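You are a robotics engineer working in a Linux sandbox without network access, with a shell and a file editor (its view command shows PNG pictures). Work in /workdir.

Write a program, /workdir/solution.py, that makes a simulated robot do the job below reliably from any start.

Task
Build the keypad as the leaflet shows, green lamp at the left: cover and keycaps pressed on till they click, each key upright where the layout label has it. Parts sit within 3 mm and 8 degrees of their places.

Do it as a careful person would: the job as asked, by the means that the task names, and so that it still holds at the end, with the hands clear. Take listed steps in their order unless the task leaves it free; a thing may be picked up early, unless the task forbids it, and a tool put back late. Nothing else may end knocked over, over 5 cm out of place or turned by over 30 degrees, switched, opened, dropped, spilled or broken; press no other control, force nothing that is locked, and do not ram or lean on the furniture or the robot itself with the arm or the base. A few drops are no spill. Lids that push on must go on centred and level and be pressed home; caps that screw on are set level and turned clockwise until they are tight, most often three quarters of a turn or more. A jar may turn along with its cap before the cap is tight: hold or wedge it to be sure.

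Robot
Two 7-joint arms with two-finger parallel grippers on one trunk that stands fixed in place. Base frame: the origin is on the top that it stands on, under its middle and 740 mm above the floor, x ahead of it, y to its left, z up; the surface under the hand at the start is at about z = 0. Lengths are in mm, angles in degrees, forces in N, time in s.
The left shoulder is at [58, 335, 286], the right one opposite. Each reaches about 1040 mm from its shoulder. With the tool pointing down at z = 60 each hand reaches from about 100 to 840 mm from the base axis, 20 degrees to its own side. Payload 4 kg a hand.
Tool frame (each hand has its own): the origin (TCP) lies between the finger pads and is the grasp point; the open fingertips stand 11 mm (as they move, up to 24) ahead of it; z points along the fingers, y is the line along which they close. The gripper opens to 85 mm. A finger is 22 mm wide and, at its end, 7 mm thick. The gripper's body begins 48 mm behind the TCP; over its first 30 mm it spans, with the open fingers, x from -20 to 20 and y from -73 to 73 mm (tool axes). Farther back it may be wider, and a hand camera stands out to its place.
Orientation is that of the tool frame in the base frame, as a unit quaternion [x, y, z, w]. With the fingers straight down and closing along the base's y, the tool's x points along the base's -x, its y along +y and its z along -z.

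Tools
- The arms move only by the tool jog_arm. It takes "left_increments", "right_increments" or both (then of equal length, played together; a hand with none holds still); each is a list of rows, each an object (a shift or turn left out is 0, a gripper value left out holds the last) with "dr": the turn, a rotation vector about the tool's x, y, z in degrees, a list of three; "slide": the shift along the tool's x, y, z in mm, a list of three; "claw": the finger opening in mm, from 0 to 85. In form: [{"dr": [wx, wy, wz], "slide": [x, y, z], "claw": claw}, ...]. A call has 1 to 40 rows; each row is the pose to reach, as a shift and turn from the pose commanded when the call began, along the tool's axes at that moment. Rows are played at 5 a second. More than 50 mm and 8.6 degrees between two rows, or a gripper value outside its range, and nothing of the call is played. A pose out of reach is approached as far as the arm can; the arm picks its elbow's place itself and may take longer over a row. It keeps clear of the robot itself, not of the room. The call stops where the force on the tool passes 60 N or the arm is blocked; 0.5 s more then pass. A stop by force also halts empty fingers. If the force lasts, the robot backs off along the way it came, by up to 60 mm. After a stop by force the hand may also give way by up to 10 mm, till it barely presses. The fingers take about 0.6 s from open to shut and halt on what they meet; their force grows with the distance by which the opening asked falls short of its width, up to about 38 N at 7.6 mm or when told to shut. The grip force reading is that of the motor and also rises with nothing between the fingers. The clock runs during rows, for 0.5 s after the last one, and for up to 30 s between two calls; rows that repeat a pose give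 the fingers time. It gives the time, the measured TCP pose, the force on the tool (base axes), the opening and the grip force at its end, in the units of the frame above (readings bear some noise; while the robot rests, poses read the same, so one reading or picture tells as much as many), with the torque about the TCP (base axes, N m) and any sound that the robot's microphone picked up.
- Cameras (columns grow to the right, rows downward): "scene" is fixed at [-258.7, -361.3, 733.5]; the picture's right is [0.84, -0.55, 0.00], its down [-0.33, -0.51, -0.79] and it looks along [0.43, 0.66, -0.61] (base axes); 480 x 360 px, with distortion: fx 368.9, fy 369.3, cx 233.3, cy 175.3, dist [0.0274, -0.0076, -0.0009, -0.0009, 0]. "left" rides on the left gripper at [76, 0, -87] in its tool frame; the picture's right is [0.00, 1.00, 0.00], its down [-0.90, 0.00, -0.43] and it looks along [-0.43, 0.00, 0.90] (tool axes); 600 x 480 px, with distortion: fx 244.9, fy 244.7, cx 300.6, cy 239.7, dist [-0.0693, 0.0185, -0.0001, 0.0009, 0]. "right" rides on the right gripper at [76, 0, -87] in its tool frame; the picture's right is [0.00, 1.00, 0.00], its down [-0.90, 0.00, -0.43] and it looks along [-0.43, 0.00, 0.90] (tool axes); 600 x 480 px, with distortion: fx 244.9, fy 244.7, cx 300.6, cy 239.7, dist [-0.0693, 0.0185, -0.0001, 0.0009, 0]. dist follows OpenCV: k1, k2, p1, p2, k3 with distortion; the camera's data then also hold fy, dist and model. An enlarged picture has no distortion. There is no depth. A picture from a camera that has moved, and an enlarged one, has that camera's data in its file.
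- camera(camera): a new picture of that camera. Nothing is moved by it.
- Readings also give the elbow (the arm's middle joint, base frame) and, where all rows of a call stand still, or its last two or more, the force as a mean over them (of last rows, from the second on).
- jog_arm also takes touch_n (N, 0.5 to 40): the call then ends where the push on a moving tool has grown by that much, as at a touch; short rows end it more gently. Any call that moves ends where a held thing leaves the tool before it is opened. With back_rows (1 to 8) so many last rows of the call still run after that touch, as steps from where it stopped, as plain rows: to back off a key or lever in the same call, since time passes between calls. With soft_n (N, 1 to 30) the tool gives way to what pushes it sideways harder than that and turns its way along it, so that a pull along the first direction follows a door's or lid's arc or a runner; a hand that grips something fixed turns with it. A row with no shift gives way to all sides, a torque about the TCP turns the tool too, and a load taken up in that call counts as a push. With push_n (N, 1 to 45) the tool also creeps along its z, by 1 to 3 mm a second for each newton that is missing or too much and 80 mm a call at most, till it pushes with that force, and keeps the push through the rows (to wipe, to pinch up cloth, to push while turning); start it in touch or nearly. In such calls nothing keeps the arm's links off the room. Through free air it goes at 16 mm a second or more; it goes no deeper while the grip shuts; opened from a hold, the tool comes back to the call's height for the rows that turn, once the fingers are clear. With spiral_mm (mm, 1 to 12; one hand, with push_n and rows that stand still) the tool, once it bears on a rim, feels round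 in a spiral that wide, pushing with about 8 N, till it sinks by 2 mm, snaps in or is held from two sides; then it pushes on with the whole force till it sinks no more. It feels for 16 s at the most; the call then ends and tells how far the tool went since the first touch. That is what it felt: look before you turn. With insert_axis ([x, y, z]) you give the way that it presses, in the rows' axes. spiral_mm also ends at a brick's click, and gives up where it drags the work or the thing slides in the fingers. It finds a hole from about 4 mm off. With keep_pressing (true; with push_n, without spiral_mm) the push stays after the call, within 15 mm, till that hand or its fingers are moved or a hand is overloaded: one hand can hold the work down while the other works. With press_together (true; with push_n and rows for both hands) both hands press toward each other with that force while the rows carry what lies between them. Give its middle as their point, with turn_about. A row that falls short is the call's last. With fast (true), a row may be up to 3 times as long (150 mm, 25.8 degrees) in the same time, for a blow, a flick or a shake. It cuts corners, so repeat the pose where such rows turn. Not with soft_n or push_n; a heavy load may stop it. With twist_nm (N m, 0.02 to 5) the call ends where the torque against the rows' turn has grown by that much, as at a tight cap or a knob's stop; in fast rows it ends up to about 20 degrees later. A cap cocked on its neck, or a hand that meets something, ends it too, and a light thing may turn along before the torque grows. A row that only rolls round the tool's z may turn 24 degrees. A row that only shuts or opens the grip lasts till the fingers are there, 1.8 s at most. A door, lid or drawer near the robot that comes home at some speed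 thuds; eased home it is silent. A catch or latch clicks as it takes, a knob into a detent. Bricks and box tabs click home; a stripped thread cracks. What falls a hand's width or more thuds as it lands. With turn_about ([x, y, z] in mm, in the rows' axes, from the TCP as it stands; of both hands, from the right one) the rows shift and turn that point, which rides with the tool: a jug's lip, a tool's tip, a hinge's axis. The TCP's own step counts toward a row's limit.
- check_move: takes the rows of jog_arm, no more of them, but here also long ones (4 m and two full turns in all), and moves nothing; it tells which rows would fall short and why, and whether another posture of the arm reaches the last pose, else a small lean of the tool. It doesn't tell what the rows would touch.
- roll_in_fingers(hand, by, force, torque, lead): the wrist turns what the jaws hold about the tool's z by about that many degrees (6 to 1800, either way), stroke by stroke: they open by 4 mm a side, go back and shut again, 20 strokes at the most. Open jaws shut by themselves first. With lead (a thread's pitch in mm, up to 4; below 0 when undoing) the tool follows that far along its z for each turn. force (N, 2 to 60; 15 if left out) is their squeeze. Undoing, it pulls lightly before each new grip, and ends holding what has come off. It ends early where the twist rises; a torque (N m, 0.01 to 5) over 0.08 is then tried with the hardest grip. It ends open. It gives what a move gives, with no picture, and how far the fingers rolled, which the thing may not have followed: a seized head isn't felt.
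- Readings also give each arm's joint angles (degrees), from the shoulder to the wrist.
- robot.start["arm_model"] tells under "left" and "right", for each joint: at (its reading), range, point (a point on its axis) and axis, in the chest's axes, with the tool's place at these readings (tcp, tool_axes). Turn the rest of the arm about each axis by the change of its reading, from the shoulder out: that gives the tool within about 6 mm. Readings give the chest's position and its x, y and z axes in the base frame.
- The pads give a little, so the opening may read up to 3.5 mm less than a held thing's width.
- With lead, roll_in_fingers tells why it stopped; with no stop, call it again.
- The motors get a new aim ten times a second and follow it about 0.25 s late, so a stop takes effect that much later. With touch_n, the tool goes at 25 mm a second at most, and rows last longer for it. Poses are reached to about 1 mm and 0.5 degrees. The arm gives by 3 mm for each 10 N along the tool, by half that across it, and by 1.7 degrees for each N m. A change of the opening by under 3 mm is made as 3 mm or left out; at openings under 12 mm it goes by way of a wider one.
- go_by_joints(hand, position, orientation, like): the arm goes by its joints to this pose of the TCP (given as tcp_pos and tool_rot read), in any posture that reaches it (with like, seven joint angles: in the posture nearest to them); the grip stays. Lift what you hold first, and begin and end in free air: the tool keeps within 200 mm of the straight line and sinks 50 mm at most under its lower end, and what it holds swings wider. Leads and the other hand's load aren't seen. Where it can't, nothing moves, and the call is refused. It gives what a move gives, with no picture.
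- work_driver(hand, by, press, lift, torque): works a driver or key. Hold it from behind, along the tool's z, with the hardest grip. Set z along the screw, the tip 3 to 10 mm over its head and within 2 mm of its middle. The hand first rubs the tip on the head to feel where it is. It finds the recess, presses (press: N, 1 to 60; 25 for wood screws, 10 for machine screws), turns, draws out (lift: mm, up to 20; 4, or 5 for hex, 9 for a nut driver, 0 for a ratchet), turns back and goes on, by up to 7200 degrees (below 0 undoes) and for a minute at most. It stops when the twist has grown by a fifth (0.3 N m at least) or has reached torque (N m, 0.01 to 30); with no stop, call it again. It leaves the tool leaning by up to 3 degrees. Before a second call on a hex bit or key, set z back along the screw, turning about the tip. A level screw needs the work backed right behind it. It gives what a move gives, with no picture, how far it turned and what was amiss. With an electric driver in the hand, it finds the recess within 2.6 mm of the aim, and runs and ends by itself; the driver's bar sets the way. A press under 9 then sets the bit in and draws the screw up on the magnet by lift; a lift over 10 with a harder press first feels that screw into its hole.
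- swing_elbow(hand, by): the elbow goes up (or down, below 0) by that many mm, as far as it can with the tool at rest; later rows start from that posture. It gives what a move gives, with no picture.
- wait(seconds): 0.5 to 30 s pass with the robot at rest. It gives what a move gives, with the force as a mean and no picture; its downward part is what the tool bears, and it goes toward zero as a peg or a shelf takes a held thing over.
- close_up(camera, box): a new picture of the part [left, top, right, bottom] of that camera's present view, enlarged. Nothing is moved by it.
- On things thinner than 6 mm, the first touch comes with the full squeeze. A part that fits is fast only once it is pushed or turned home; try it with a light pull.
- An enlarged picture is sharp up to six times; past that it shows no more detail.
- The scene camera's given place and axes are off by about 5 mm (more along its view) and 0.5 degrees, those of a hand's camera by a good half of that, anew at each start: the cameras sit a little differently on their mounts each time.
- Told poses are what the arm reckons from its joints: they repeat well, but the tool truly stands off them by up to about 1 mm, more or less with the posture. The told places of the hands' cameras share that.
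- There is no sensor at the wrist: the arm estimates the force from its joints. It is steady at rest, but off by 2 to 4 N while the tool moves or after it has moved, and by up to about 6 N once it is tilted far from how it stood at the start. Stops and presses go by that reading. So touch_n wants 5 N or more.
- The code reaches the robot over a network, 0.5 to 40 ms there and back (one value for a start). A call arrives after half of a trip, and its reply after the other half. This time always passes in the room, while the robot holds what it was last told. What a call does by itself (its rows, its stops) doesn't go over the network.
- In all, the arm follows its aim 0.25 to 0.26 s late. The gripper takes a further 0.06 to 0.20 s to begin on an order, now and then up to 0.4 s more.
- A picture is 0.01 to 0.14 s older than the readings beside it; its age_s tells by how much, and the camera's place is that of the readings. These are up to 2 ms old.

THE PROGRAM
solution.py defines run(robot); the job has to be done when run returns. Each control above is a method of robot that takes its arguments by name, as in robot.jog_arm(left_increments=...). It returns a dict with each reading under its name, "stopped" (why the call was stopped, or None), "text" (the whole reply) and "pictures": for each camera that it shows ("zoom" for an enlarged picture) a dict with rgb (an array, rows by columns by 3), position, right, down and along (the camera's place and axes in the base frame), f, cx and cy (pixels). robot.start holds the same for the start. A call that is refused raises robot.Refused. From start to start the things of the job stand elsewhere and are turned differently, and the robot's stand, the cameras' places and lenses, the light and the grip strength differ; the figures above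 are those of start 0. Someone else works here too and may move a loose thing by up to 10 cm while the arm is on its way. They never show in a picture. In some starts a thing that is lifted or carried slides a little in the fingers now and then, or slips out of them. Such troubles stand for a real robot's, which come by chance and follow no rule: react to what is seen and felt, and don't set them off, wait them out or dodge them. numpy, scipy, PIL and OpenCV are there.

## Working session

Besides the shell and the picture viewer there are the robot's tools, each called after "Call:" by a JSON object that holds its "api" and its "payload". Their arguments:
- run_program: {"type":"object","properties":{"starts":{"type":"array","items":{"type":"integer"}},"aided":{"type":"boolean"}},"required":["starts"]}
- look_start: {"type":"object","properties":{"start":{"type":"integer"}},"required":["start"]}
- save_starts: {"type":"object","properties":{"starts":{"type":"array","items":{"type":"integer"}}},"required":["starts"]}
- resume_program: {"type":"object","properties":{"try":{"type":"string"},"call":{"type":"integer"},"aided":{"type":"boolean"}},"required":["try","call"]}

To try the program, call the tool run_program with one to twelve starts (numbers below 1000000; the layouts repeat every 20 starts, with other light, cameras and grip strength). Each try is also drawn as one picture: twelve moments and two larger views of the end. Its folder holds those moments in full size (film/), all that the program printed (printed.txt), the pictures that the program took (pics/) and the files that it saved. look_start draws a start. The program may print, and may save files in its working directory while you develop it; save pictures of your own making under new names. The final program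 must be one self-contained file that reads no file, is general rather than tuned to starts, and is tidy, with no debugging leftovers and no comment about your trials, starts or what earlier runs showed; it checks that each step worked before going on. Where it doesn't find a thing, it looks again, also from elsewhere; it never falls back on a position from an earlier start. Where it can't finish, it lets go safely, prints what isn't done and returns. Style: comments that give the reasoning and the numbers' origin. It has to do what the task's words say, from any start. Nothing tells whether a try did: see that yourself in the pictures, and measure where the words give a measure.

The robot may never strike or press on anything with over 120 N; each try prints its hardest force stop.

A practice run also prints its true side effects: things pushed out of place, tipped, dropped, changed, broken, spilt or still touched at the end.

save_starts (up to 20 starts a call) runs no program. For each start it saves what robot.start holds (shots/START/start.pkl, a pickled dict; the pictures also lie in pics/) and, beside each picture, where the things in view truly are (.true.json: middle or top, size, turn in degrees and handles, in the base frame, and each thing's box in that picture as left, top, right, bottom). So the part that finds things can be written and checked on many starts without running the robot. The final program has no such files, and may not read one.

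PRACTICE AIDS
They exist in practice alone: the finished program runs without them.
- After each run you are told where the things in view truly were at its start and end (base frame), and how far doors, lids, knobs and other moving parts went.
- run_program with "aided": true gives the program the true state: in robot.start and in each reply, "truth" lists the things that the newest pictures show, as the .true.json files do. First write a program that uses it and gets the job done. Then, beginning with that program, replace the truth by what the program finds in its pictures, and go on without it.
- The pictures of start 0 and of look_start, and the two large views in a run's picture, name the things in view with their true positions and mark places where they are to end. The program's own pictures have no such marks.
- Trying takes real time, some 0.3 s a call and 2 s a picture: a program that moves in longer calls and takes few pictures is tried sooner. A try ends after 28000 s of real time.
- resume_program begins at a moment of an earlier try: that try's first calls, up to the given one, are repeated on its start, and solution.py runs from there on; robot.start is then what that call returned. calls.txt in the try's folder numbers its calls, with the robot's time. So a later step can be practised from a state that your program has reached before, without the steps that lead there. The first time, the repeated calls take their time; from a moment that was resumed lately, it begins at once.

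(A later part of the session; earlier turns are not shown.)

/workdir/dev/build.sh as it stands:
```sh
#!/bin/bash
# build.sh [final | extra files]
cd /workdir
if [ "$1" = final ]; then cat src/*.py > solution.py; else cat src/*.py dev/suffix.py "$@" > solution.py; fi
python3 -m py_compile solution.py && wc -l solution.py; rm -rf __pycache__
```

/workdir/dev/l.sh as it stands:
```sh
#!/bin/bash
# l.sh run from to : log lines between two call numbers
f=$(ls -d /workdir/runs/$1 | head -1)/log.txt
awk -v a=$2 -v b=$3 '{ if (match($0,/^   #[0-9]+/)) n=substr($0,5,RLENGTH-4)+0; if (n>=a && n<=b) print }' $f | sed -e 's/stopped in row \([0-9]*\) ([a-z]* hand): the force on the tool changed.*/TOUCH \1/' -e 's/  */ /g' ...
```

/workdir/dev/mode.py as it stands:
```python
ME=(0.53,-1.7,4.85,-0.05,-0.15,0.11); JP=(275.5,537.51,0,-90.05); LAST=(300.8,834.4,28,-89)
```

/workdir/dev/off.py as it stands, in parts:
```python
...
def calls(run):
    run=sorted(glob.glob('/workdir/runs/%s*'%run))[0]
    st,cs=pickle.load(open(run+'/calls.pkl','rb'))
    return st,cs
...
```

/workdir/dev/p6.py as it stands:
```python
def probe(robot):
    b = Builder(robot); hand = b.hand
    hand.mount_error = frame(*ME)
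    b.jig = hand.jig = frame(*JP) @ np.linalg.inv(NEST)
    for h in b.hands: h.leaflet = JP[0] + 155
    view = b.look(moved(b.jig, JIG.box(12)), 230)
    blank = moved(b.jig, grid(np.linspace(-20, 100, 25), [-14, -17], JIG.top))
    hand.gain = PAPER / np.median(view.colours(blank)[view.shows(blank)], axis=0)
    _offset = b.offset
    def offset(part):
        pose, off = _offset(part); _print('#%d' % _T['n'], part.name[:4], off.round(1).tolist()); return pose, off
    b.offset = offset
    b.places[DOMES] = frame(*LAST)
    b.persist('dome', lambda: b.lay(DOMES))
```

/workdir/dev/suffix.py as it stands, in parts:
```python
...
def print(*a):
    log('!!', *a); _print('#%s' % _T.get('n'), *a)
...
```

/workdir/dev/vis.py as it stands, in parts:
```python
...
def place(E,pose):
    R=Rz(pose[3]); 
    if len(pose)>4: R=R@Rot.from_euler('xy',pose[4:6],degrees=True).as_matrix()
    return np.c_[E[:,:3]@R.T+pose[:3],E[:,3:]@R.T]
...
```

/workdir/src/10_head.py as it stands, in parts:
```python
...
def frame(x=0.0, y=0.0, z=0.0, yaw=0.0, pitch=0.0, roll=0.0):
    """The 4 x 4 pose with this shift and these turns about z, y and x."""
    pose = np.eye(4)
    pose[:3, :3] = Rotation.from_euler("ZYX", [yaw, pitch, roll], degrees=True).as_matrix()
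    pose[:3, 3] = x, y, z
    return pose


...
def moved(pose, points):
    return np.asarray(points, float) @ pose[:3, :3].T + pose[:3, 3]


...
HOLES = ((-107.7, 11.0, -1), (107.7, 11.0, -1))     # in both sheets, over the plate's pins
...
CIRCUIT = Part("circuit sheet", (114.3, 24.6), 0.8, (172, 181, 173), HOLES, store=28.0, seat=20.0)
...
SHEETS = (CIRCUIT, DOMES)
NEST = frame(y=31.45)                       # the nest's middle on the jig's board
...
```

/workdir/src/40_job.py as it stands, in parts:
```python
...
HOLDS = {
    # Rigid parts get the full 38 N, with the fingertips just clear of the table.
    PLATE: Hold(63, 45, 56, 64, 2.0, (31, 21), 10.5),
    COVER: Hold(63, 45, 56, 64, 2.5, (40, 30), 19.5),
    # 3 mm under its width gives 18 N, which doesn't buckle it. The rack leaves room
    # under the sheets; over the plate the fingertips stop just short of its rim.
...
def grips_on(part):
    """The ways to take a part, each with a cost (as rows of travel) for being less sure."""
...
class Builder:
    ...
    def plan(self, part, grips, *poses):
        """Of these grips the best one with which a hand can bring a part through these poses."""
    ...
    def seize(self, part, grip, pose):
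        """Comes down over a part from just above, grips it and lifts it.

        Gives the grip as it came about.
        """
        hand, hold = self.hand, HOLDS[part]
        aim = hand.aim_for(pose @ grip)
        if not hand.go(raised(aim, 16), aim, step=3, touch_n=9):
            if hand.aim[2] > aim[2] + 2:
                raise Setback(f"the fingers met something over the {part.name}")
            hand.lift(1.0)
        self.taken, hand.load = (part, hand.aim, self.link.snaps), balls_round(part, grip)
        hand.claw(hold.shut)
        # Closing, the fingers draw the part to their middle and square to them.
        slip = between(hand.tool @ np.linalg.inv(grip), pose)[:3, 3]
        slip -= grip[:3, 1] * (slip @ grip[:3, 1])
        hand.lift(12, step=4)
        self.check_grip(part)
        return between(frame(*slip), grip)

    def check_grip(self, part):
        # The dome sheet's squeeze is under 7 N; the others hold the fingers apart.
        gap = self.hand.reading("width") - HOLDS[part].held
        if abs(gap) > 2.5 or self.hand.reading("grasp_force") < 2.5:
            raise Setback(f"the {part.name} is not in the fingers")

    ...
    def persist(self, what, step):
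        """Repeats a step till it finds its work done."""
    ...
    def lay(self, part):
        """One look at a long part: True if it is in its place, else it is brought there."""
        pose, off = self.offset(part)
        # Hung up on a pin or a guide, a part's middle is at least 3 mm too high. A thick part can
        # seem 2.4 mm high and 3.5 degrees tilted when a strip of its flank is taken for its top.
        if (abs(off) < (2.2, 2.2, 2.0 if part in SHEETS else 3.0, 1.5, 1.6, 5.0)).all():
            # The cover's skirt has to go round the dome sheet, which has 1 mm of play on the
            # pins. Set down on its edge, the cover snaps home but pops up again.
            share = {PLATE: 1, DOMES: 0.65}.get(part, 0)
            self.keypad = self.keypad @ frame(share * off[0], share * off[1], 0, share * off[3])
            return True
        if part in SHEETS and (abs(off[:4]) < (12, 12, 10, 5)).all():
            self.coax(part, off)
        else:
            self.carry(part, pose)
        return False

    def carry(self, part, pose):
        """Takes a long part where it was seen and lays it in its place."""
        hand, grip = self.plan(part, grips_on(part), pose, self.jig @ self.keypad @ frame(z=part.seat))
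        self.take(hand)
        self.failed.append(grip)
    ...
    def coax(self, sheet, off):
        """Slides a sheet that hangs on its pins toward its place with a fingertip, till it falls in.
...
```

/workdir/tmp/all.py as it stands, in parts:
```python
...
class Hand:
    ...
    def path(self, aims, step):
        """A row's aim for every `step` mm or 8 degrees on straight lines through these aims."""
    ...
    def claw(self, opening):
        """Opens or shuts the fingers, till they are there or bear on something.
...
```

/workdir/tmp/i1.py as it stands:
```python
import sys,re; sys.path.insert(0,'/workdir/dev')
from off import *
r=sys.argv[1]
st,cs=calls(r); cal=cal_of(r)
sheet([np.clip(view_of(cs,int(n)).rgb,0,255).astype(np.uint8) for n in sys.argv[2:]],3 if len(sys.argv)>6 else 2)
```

```bash
cd /workdir && dev/l.sh '073*' 14 98 215 | grep -v "swing_elbow\|sight_jig\|measure dome sheet 8 .*array(\[ *-\?0\.[0-9]*, *-\?0\.[0-9]*, *-\?0\.[0-9]*, \| w 85" | sed -e 's/ j \[[^]]*\]//' -e "s/('vs guess.*\]))//" | cut -c1-190
```

```text
 #14 t=237.8 l 8 [324.5 817.4 94.2 -43.69 2.7 ] F [0.8, -1.5, -1.8] w 58.4 0.0 
 #15 t=239.9 l 8 [293.6 833.8 96.3 -87.88 -5.19] F [-1.9, -1.5, 1.3] w 58.4 0.2 
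 #17 close_up [118, 78, 481, 368]
 measure dome sheet 5 [295.74 794.06 39.81 -87.59 14.96 0.78]  [([295.0, 794.0, 42.0], -88.0, 15, [9.0, 75.0])]
 #18 t=243.7 l 10 [293.6 832.8 72.7 -87.83 -5.1 ] F [-1.8, -0.6, 1.6] w 58.4 0.0 
 #19 t=245.1 l 2 [293.6 832.8 72.6 -87.83 -5.1 ] F [-1.8, -0.5, 0.6] w 24.3 0.1 
 #20 t=246.6 l 5 [294.2 833.5 84.9 -87.83 -5.1 ] F [0.8, -2.1, 0.3] w 24.3 0.1 
!! dome: the dome sheet is not in the fingers; trying again
 #21 t=247.9 l 2 [294.3 833.5 84.8 -87.83 -5.1 ] F [0.7, -2.1, 0.3] w 62.4 0.1 
 #22 t=248.8 l 2 [293.8 833. 90.7 -87.83 -4.94] F [-0.1, -1.9, 0.2] w 62.4 0.2 
 #26 close_up [124, 0, 559, 347]
 measure dome sheet 8 [295.58 795.13 28.25 92.64 0.08 -0.22]  [([295.0, 796.0, 31.0], -87.0, 0, [28.0, 34.0])]
 #27 t=256.8 l 8 [332. 817.1 94. -43.49 4.92] F [1.1, 1.4, 0.7] w 58.4 0.0 
 #28 t=258.9 l 8 [293.4 839.4 72.5 -87.32 -12.35] F [-1.5, -0.5, 0.7] w 58.4 0.0 
 #30 close_up [96, 65, 503, 391]
 measure dome sheet 5 [295.26 795.74 27.94 -87.38 -0.26 -0. ]  [([295.0, 796.0, 31.0], -87.0, 0, [28.0, 34.0])]
 #31 t=262.5 l 10 [293.3 840.8 48.3 -87.32 -12.18] F [-1.5, -0.4, 1.2] w 58.4 0.0 
 #32 t=263.8 l 2 [292.8 842.2 51.4 -87.24 -12.01] F [-3.6, -0.6, 4.9] w 26.4 5.6 
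 #33 t=265.3 l 5 [293.1 841.3 60.6 -87.23 -12.18] F [-1.7, -2.2, -0.9] w 25.9 4.2 
 #34 t=267.6 l 9 [274. 583.3 63.2 -90. -11.86] F [-0.5, -1.8, 2.0] w 25.9 4.7 
 #36 close_up [49, 15, 557, 421]
 #37 t=270.3 l 2 [275.6 583.7 52.7 -90.57 -11.93] F [-2.6, 0.6, 3.9] w 24.8 1.7 
!! dome: the dome sheet is not in the fingers; trying again
 #38 t=272.3 l 2 [275.3 583.9 52.7 -90.55 -11.69] F [-1.0, -1.1, -0.1] w 62.7 0.0 
 #39 t=273.6 l 4 [275.5 584.3 89.9 -90.48 -12.02] F [-0.3, -2.1, 1.3] w 62.7 0.0 
 #43 close_up [73, 0, 528, 363]
 #46 camera 
 measure dome sheet 8 [282.12 539.44 25.03 84.16 -0.22 -9.34]  [([281.0, 539.0, 30.0], -96.0, 10, [21.0, 39.0])]
 #48 close_up [61, 0, 533, 377]
 measure dome sheet 8 [281.89 539.47 27.38 84.27 -1.01 -10.31]  [([281.0, 539.0, 30.0], -96.0, 10, [21.0, 39.0])]
 measure dome sheet 8 [281.87 539.31 27.4 84.27 -1.13 -10.31]  [([281.0, 539.0, 30.0], -96.0, 10, [21.0, 39.0])]
 #49 t=290.2 l 14 [ 273.6 495.9 69.8 -276.08 -5.51] F [0.2, 0.1, 0.3] w 58.4 0.0 
 #50 close_up [66, 78, 502, 427]
 measure dome sheet 5 [281.86 538.77 27.2 -95.74 1.26 10.23]  [([281.0, 539.0, 30.0], -96.0, 10, [21.0, 39.0])]
 #51 t=292.8 l 10 [ 274.6 496.5 46. -276.07 -5.02] F [-1.3, -1.4, 1.2] w 58.4 0.1 
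 #52 t=294.3 l 2 [ 274.5 495.6 48.2 -276.05 -4.83] F [-0.3, -0.1, 3.6] w 24.3 0.2 stopped in row 2 (left hand): the held thing left the tool; the commanded pose is now the measured 
 #53 t=295.2 l 2 [ 274.6 495.6 48.2 -276.06 -4.84] F [-0.5, -0.3, 2.6] w 24.3 0.5 
 #54 t=296.7 l 5 [ 274.6 495.9 60. -276.06 -4.92] F [-1.0, -0.7, -1.2] w 24.3 0.0 
!! dome: the dome sheet is not in the fingers; trying again
 #55 t=298.0 l 2 [ 274.6 495.8 60. -276.06 -4.92] F [-1.1, -0.6, -1.2] w 62.4 0.1 
 #56 t=299.3 l 4 [ 274.7 496.2 89.8 -276.06 -4.92] F [-0.2, -0.4, 1.4] w 62.4 0.1 
 #58 close_up [56, 0, 529, 378]
 measure dome sheet 8 [267.72 541.58 24.94 81.68 -1.69 -0.12]  [([267.0, 541.0, 27.0], -98.0, 2, [21.0, 33.0])]
 #59 t=305.1 l 9 [ 248.5 556.9 94.3 -142.88 -5.08] F [-0.3, -0.7, -0.5] w 58.4 0.0 
 #60 t=307.3 l 8 [269.7 558.9 71.2 -98.7 -18.28] F [-0.2, -0.8, 1.9] w 58.4 0.0 
 #62 close_up [69, 0, 529, 367]
 measure dome sheet 5 [267.9 541.59 24.26 -98.33 1.57 0.07]  [([267.0, 541.0, 27.0], -98.0, 2, [21.0, 33.0])]
 #63 t=311.3 l 11 [270.1 559.1 46.3 -98.11 -18.1 ] F [-0.4, -0.3, 2.2] w 58.4 0.0 
 #64 t=312.4 l 2 [270.1 559.2 46.5 -98.11 -18.1 ] F [-0.5, 0.0, 2.9] w 48.8 31.7 
 #65 t=313.9 l 5 [270. 559.5 57.8 -98.11 -18.1 ] F [0.4, -1.0, 2.0] w 48.8 31.6 
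!! dome: the dome sheet is not in the fingers; trying again
 #66 t=315.0 l 2 [270. 559.5 57.8 -98.11 -18.1 ] F [0.4, -1.0, 2.3] w 62.4 0.0 
 #67 t=316.3 l 4 [270.2 559.5 90.7 -98.11 -18.1 ] F [-0.7, -0.3, -0.1] w 62.4 0.0 
 #70 close_up [76, 0, 529, 361]
 measure dome sheet 8 [267.67 541.18 24.46 -98.37 1.74 0.02]  [([267.0, 541.0, 27.0], -98.0, 2, [21.0, 33.0])]
 measure dome sheet 8 [267.68 541.23 24.45 -98.37 1.7 0.02]  [([267.0, 541.0, 27.0], -98.0, 2, [21.0, 33.0])]
 #72 t=324.9 l 8 [301.5 556.9 93.4 -56.64 -8.32] F [-1.8, -0.2, 0.3] w 58.4 0.1 
 #73 t=327.0 l 8 [274.6 588.4 71.2 -98.54 -25.92] F [-0.7, -2.0, 0.4] w 58.4 0.0 
 #75 close_up [119, 54, 481, 343]
 measure dome sheet 5 [267.7 541.51 24.34 -98.39 1.58 -0.07]  [([267.0, 541.0, 27.0], -98.0, 2, [21.0, 33.0])]
 #76 t=330.9 l 10 [274.4 589.2 47.2 -98.36 -26.46] F [0.1, -1.8, 2.2] w 58.4 0.1 
 #77 t=332.2 l 2 [274.5 589.3 47.5 -98.36 -26.46] F [0.3, -1.7, 2.9] w 48.8 31.9 
 #78 t=333.7 l 5 [274.6 588.9 59.7 -98.36 -26.46] F [-0.3, -1.2, 2.7] w 48.8 31.8 
!! dome: the dome sheet is not in the fingers; trying again
 #79 t=334.8 l 2 [274.6 588.9 59.7 -98.36 -26.46] F [-0.4, -1.2, 3.0] w 62.4 0.0 
 #80 t=336.1 l 4 [274.1 589.2 89.8 -98.38 -26.39] F [-1.8, 0.9, 0.5] w 62.4 0.0 
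 #84 close_up [76, 0, 530, 362]
 measure dome sheet 8 [267.38 541.08 24.46 -98.33 1.82 0.03]  [([267.0, 542.0, 27.0], -98.0, 2, [21.0, 33.0])]
 #85 t=344.8 l 13 [ 305.8 517.3 94.5 -102.79 8.98] F [0.3, -0.1, 0.9] w 58.4 0.0 
 #86 t=347.9 l 13 [ 280.6 507.9 91.3 -198.58 7.69] F [-0.1, -0.1, -0.4] w 58.4 0.0 
 #88 t=353.5 l 12 [ 261.4 500. 67.4 -278.47 6.21] F [-0.6, -0.6, 0.4] w 58.4 0.1 
 #89 close_up [69, 98, 528, 466]
 measure dome sheet 5 [267.12 541.32 24.39 -98.34 1.94 0.03]  [([267.0, 542.0, 27.0], -98.0, 2, [21.0, 33.0])]
 #90 t=356.1 l 10 [ 260.9 501.5 44. -278.35 6.33] F [-1.5, -1.1, 2.4] w 58.4 0.2 
 #91 t=358.1 l 2 [ 261.3 502.4 57.7 -278.65 5.79] F [2.8, -1.0, 8.3] w 18.9 9.9 stops so far: 1, the hardest at 60 N | stopped in row 2 (left hand): the force on the tool passed it
 #92 t=358.6 l 2 [ 259.6 501.3 54.1 -278.59 6.16] F [-0.2, 0.1, 2.2] w 24.3 0.4 stops so far: 1, the hardest at 60 N | stopped in row 2 (left hand): the held thing left the tool; t
 #93 t=359.5 l 2 [ 259.7 501.3 54.3 -278.6 6.08] F [-0.1, 0.2, 2.1] w 24.3 0.7 stops so far: 1, the hardest at 60 N
 #94 t=361.1 l 5 [ 258.9 501.1 65.8 -278.6 6.08] F [-0.9, 0.0, 0.5] w 24.0 0.1 stops so far: 1, the hardest at 60 N
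!! dome: the dome sheet is not in the fingers; trying again
 #95 t=362.4 l 2 [ 258.8 501. 65.7 -278.6 6.08] F [-0.9, 0.0, 0.4] w 62.1 0.0 stops so far: 1, the hardest at 60 N
 #96 t=363.5 l 3 [ 259. 500.7 90.7 -278.6 6.08] F [-1.2, 0.3, 1.5] w 62.1 0.1 stops so far: 1, the hardest at 60 N
 #98 close_up [64, 0, 521, 365]
 measure dome sheet 8 [225.19 510.44 20.77 86.49 -0.59 -10.5 ]  [([225.0, 510.0, 19.0], -94.0, 170, [10.0, 27.0])]
 measure dome sheet 8 [225.19 510.34 20.82 86.47 -0.67 -10.6 ]  [([225.0, 510.0, 19.0], -94.0, 170, [10.0, 27.0])]
```

```bash
cd /workdir && dev/l.sh '073*' 36 36 300; python3 - <<'E'
import sys; sys.path.insert(0,'/workdir/dev')
from off import *
st,cs=calls('073')
for n in range(31,44):
    t=[t for t in cs[n-1][2].get('truth') or [] if 'dome' in t['name']]
    print(n,cs[n-1][0],[(x['centre'],x['yaw'],x['tilt'],x['foot_top_z']) for x in t])
E
python3 tmp/i1.py 073 30 36 48 58
```

```text
 #36 close_up [49, 15, 557, 421]
 measure dome sheet 8 [273.9 537.3 39.79 -90.09 0.07 -0.21] ('vs guess', array([-0.43, 0.31, 0.24, 0.41, -0.15, -0.18])) [([274.0, 537.0, 42.0], -90.0, 0, [39.0, 46.0])]
 sight_jig [-0.11 -0.22 -0.04 0. ]
31 jog_arm [([295.0, 796.0, 31.0], -87.0, 0, [28.0, 34.0])]
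32 jog_arm [([295.0, 796.0, 31.0], -87.0, 0, [28.0, 34.0])]
33 jog_arm [([295.0, 795.0, 40.0], -87.0, 0, [37.0, 43.0])]
34 jog_arm [([274.0, 537.0, 42.0], -90.0, 0, [39.0, 46.0])]
35 swing_elbow [([274.0, 537.0, 42.0], -90.0, 0, [39.0, 46.0])]
36 close_up [([274.0, 537.0, 42.0], -90.0, 0, [39.0, 46.0])]
37 jog_arm [([275.0, 537.0, 31.0], -90.0, 0, [27.0, 34.0])]
38 jog_arm [([281.0, 539.0, 30.0], -96.0, 9, [22.0, 38.0])]
39 jog_arm [([281.0, 539.0, 30.0], -96.0, 10, [21.0, 39.0])]
40 jog_arm [([281.0, 539.0, 30.0], -96.0, 10, [21.0, 39.0])]
41 jog_arm [([281.0, 539.0, 30.0], -96.0, 10, [21.0, 39.0])]
42 swing_elbow [([281.0, 539.0, 30.0], -96.0, 10, [21.0, 39.0])]
43 close_up [([281.0, 539.0, 30.0], -96.0, 10, [21.0, 39.0])]
```

View /workdir/tmp/v.png

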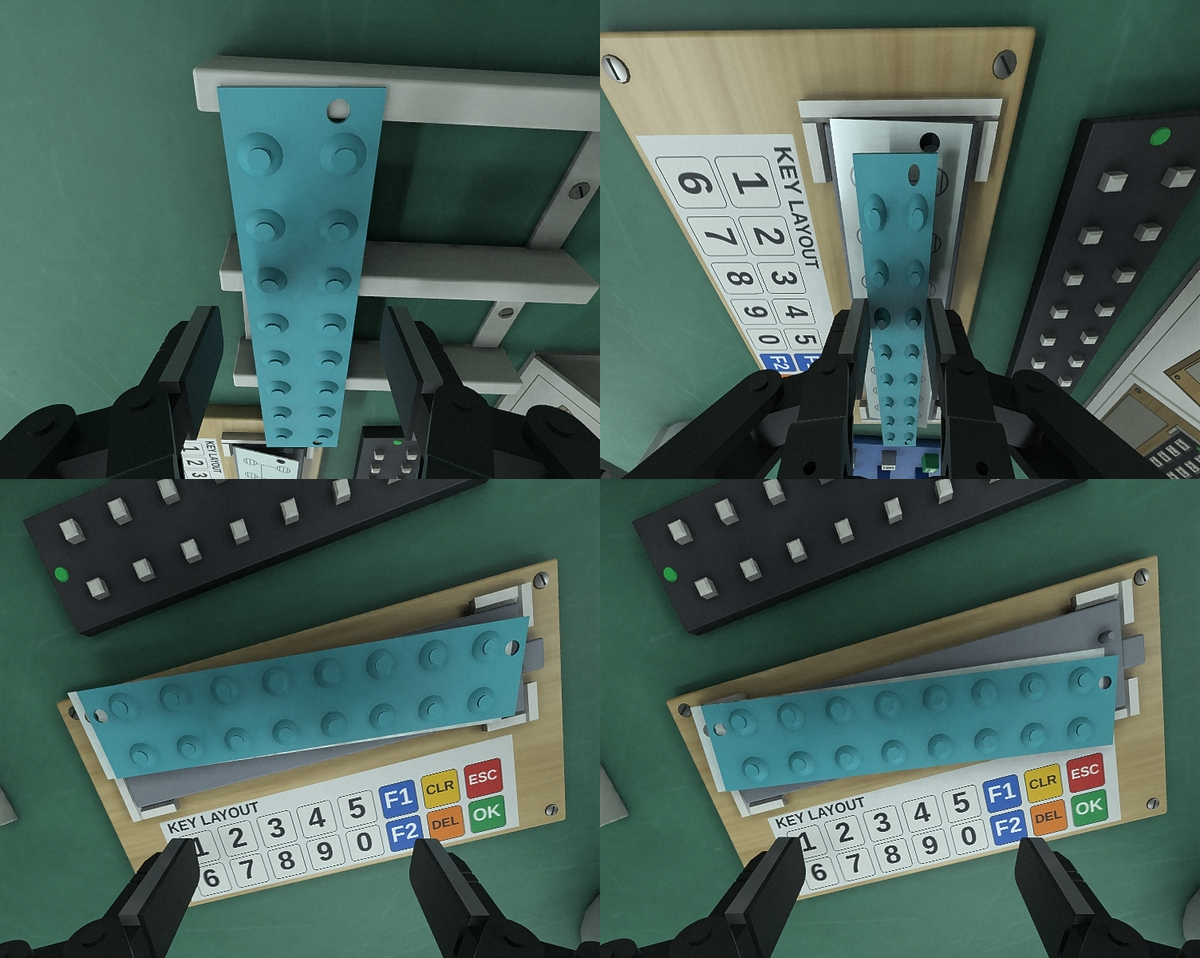

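```bash
cd /workdir && python3 - <<'E'
import sys; sys.path.insert(0,'/workdir/dev')
from off import *
st,cs=calls('073'); last=None
for n in range(1,40):
    r=cs[n-1][2]
    t=[(x['name'][-12:],x['centre'],x['yaw'],x['tilt']) for x in r.get('truth') or [] if any(k in x['name'] for k in ('circuit','plate'))]
    if t!=last: print(n,cs[n-1][0],r.get('left_tcp_pos'),r.get('heard'),t)
    last=t
E
dev/l.sh '073*' 1 26 150 | grep '^ #' | sed -e 's/ j \[[^]]*\]//' | cut -c1-120
```

```text
1 camera None None [('d back plate', [275.0, 532.0, 19.0], -90.0, 0), ('ircuit sheet', [273.0, 543.0, 25.0], -91.0, 10)]
37 jog_arm [275.6, 583.7, 52.7] None [('d back plate', [275.0, 532.0, 19.0], -90.0, 0), ('ircuit sheet', [273.0, 543.0, 27.0], -90.0, 0)]
38 jog_arm [275.3, 583.9, 52.7] None [('d back plate', [275.0, 532.0, 19.0], -90.0, 0), ('ircuit sheet', [281.0, 545.0, 26.0], -96.0, 9)]
39 jog_arm [275.5, 584.3, 89.9] None [('d back plate', [275.0, 532.0, 19.0], -90.0, 0), ('ircuit sheet', [281.0, 545.0, 26.0], -96.0, 10)]
 #1 camera 
 #2 camera 
 #3 t=222.1 l 8 [296.3 658. 113.9 -44.41 -1.07] F [-0.8, 0.1, 0.0] w 85.1 0.1 
 #4 t=224.2 l 8 [ 306.5 537.8 137.4 -359.79 9.98] F [-0.7, 1.0, 2.0] w 85.1 0.1 
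 #5 t=225.3 l swing_elbow [ 306.9 537.7 137. -359.79 9.98] F [-0.9, -0.1, 1.6] w 85.1 0.1 left hand out of reach, a
 #6 close_up [95, 0, 504, 327]
 #7 t=226.7 l swing_elbow [ 306.8 537.6 137. -359.79 9.98] F [-1.1, 0.6, 1.7] w 85.1 0.2 left hand out of reach, app
 #8 t=229.2 l 10 [363.9 833.9 99.1 -0.33 9.76] F [0.0, -1.4, 1.4] w 85.1 0.1 
 #9 close_up [71, 0, 532, 368]
 #10 t=232.2 l 8 [ 366. 834. 301.2 -360. 10.1] F [1.0, 0.0, -1.2] w 85.1 0.0 
 #11 camera 
 #12 t=234.7 l 8 [ 355.2 799.8 91.1 -360. 10.1] F [0.1, 0.4, 1.6] w 85.1 0.0 
 #13 close_up [73, 0, 529, 364]
 #14 t=237.8 l 8 [324.5 817.4 94.2 -43.69 2.7 ] F [0.8, -1.5, -1.8] w 58.4 0.0 
 #15 t=239.9 l 8 [293.6 833.8 96.3 -87.88 -5.19] F [-1.9, -1.5, 1.3] w 58.4 0.2 
 #16 t=241.2 l swing_elbow [293.8 834. 96.6 -87.8 -5.19] F [-1.4, -0.5, 0.3] w 58.4 0.0 left hand out of reach, approa
 #17 close_up [118, 78, 481, 368]
 #18 t=243.7 l 10 [293.6 832.8 72.7 -87.83 -5.1 ] F [-1.8, -0.6, 1.6] w 58.4 0.0 
 #19 t=245.1 l 2 [293.6 832.8 72.6 -87.83 -5.1 ] F [-1.8, -0.5, 0.6] w 24.3 0.1 
 #20 t=246.6 l 5 [294.2 833.5 84.9 -87.83 -5.1 ] F [0.8, -2.1, 0.3] w 24.3 0.1 
 #21 t=247.9 l 2 [294.3 833.5 84.8 -87.83 -5.1 ] F [0.7, -2.1, 0.3] w 62.4 0.1 
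 #22 t=248.8 l 2 [293.8 833. 90.7 -87.83 -4.94] F [-0.1, -1.9, 0.2] w 62.4 0.2 
 #23 t=250.9 l 8 [332.6 813.8 93.2 -43.91 8.35] F [-1.0, -0.2, 0.1] w 85.1 0.0 
 #24 t=253.0 l 8 [370.5 793.9 97.7 -0.25 22.26] F [0.9, -0.7, -0.3] w 85.1 0.1 
 #25 t=254.5 l swing_elbow [370.7 794.1 97.7 -0.25 22.26] F [1.5, -1.3, 0.7] w 85.1 0.0 left hand out of reach, appro
 #26 close_up [124, 0, 559, 347]
```

```bash
cd /workdir && python3 - <<'E'
def sub(f,a,b):
    s=open(f).read(); assert s.count(a)==1,(f,a,s.count(a)); open(f,'w').write(s.replace(a,b))
J='src/40_job.py'
sub(J,'''        hand.claw(hold.shut)
''','''        hand.claw(hold.shut)
        self.check_grip(part)
''')
sub(J,'''        if part in SHEETS and (abs(off[:4]) < (12, 12, 10, 5)).all():
            self.coax(part, off)
        else:
            self.carry(part, pose)
        return False

    def carry(self, part, pose):
        """Takes a long part where it was seen and lays it in its place."""
        hand, grip = self.plan(part, grips_on(part), pose, self.jig @ self.keypad @ frame(z=part.seat))
''','''        pins = moved(np.linalg.inv(frame(*off)), [(x, y, 0) for x, y, _ in HOLES])
        if part in SHEETS and abs(off[3]) < 15 and (abs(pins[:, :2]) < part.half).all():
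            self.coax(part, off)
        elif part in SHEETS and (abs(off[:2]) < (150, 50)).all():
            # It has fallen onto the keypad: the fingers must miss the layer under it.
            self.carry(part, pose, max(0.5 - off[2] - HOLDS[part].corner, 0))
        else:
            self.carry(part, pose)
        return False

    def carry(self, part, pose, higher=0.0):
        """Takes a long part where it was seen, so much higher than usual, and lays it in its place."""
        grips = [(cost, frame(z=higher) @ grip) for cost, grip in grips_on(part)]
        hand, grip = self.plan(part, grips, pose, self.jig @ self.keypad @ frame(z=part.seat))
''')
s=open('dev/p6.py').read()
s=s.replace("    b.persist('dome'","    b.places[CIRCUIT] = b.jig @ NEST @ frame(z=20); b.persist('circ', lambda: b.lay(CIRCUIT))\n    b.persist('dome'")
open('dev/p6.py','w').write(s)
E
dev/build.sh dev/p6.py dev/mode.py
```

```text
1735 solution.py
```

Call:
{"api": "resume_program", "payload": {"try": "071_start48", "call": 143, "aided": true}}

```text
start 48: the program ran to its end; ended at 290 s after 54 calls; force stops 0; side effects: none; picture: runs/074_start48/film.png
truly, at the start (base frame, mm): keypad back plate middle [11.0, 683.0, 7.0], turned 68.0 degrees; keypad circuit sheet middle [382.0, 830.0, 28.0], turned -91.0 degrees; rubber dome sheet middle [300.0, 834.0, 31.0], turned -89.0 degrees; keypad cover middle [386.0, 538.0, 8.0], turned -86.0 degrees; keycap middle [238.0, 144.0, 12.0], turned -99.0 degrees; keycap middle [191.0, 150.0, 12.0], turned -93.0 degrees; keycap middle [289.0, 138.0, 12.0], turned -96.0 degrees; keycap middle [204.0, 253.0, 12.0], turned -101.0 degrees; keycap middle [336.0, 130.0, 12.0], turned -96.0 degrees; keycap middle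 [302.0, 236.0, 12.0], turned -93.0 degrees; keycap middle [294.0, 186.0, 12.0], turned -95.0 degrees; keycap middle [197.0, 203.0, 12.0], turned -99.0 degrees; keycap middle [260.0, 295.0, 12.0], turned -94.0 degrees; keycap middle [358.0, 280.0, 12.0], turned -95.0 degrees; keycap middle [248.0, 194.0, 12.0], turned -102.0 degrees; keycap middle [212.0, 301.0, 12.0], turned -98.0 degrees
truly, at the end (base frame, mm): keypad back plate middle [276.0, 531.0, 19.0], turned -90.0 degrees; keypad circuit sheet middle [276.0, 536.0, 20.0], turned -90.0 degrees; rubber dome sheet middle [276.0, 536.0, 24.0], turned -90.0 degrees; keypad cover middle [386.0, 538.0, 8.0], turned -86.0 degrees; keycap middle [238.0, 144.0, 12.0], turned -99.0 degrees; keycap middle [191.0, 150.0, 12.0], turned -93.0 degrees; keycap middle [289.0, 138.0, 12.0], turned -96.0 degrees; keycap middle [204.0, 253.0, 12.0], turned -101.0 degrees; keycap middle [336.0, 130.0, 12.0], turned -96.0 degrees; keycap middle [302.0, 236.0, 12.0], turned -93.0 degrees; keycap middle [294.0, 186.0, 12.0], turned -95.0 degrees; keycap middle [197.0, 203.0, 12.0], turned -99.0 degrees; keycap middle [260.0, 295.0, 12.0], turned -94.0 degrees; keycap middle [358.0, 280.0, 12.0], turned -95.0 degrees; keycap middle [248.0, 194.0, 12.0], turned -102.0 degrees; keycap middle [212.0, 301.0, 12.0], turned -98.0 degrees
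#9 circ [-5.8, -1.6, 4.9, -0.7, 0.0, 10.6]
#19 circ [0.9, 0.6, 0.1, 0.1, -0.1, -0.3]
#21 dome [-256.5, 20.0, 19.2, 2.5, 15.0, 1.0]
#27 dome: the dome sheet is not in the fingers; trying again
#34 dome [-256.8, 16.7, 7.5, 6.3, -0.1, 0.2]
#54 dome [1.4, 1.2, 0.5, 0.1, 0.2, 0.0]
calls 54 real s 67
```

```bash
cd /workdir && awk 'length>100 {print FILENAME":"FNR": "length": "$0}' src/*.py | cut -c5-
```

```text
10_head.py:126: 124: PLATE = Part("back plate", (117.5, 27.8), 7.3, (118, 122, 126), ((124, 0, 3), (124, -19, -1.5), (124, 19, -1.5)), seat=12.0)
10_head.py:140: 103: CELLS = np.array([((column - 3.5) * KEY_PITCH, (-34.2, -58.9)[row], JIG.top) for row, column in SLOTS])
20_vision.py:69: 101:         colours = cv2.remap(self.rgb, table, None, cv2.INTER_LINEAR, borderMode=cv2.BORDER_REPLICATE)
20_vision.py:88: 102:     """The size of a difference in colour. Hue counts most: grey plate and wood are equally bright."""
20_vision.py:278: 102:         score = cv2.warpAffine(score, turn, like.shape, flags=cv2.WARP_INVERSE_MAP + cv2.INTER_LINEAR)
20_vision.py:290: 108:     """The pose near a guess at which a part that leans on something best covers the patch of its colour."""
20_vision.py:309: 102:     """How far from a cell of the label one view shows the print that the other has there, or None."""
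20_vision.py:333: 103:     ties = [(views[0], corner, views[0].pixels(moved(sighting, corner))) for corner in JIG.box()[1::2]]
20_vision.py:384: 108:         bar = np.clip((3.15 - abs(x)) / 0.6 + 0.5, 0, 1) * np.clip((0.45 - abs(y + 5.23)) / 0.6 + 0.5, 0, 1)
20_vision.py:435: 108:                 fine[axis] += np.clip(0.5 * (before - after) / min(before - 2 * peak + after, -1e-6), -1, 1)
20_vision.py:440: 102:             doubts.append(0.25 * (np.linalg.norm(self.tint(face) - self.tint(colour)) + (not barred)))
30_hand.py:44: 103:     return np.arccos(np.clip((first ** 2 + second ** 2 - opposite ** 2) / (2 * first * second), -1, 1))
30_hand.py:150: 102:         return np.stack([span - 255, 712 - span, 3 * (110 - bend), 2 * (160 - twist), 5 * (lean - 10),
30_hand.py:205: 101:             np.arange(-480.0, 120, 15), [10.0, -3, 22, -16, -28], distance * np.array([1, 1.2, 1.5]),
30_hand.py:304: 101:             reply = self.link.call("jog_arm", **{f"{self.side}_increments": [{"claw": opening}] * 2})
30_hand.py:329: 110:         elbow, top = (unit(np.cross(axis, way)) for way in (self.reading("elbow") - self.shoulder, (0, 0, 1)))
30_hand.py:357: 103:             uv = self.lens.pixels(moved(np.linalg.inv(tool @ CAMERA_MOUNT @ self.mount_error), points))
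30_hand.py:360: 105:             size = self.lens.size * np.clip(((np.ptp(uv, axis=0) + 24) / self.lens.size).max(), 1 / 6, 1)
40_job.py:120: 102:         view = self.look(grid([x - 110, x + 110], [y - 250, y + 250]).reshape(-1, 3), 400, zoom=False)
40_job.py:168: 104:         white = np.median(np.vstack([view.colours(blank)[view.shows(blank)] for view in views]), axis=0)
40_job.py:217: 103:                     and (part in (DOMES, COVER) or is_printed(view, part, pose) == (part is CIRCUIT))):
40_job.py:388: 103:         """Takes a long part where it was seen, so much higher than usual, and lays it in its place."""
40_job.py:430: 101:         """Slides a sheet that hangs on its pins toward its place with a fingertip, till it falls in.
40_job.py:457: 105:         """Lays the cover and presses its middle till it clicks and stays; failing that, lays it anew."""
40_job.py:477: 103:         points = moved(self.jig, grid(np.arange(-480, 480, 6.0), np.arange(-300, 300, 6.0), KEY.store))
40_job.py:493: 107:         for pose, part, level in ((self.jig, JIG, JIG.top), (self.jig @ self.keypad, COVER, KEY.seat + 1)):
40_job.py:494: 104:             floor[(abs(moved(np.linalg.inv(pose), floor)[..., :2]) < part.half).all(axis=-1), 2] = level
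40_job.py:498: 103:         """Looks for a slot's key, from two sides because of gloss, and notes all keys that it sees."""
40_job.py:605: 105:             view = self.look(moved(self.jig @ self.keypad @ frame(z=KEY.seat), COVER.box(10)), 150, aims)
40_job.py:611: 102:         """Brings a slot's key if it is not on its stem yet, looks at it there and presses it home."""
40_job.py:640: 107:             yield f"key {column + 1} of the {('far', 'near')[row]} row", lambda slot=slot: self.mount(slot)
```

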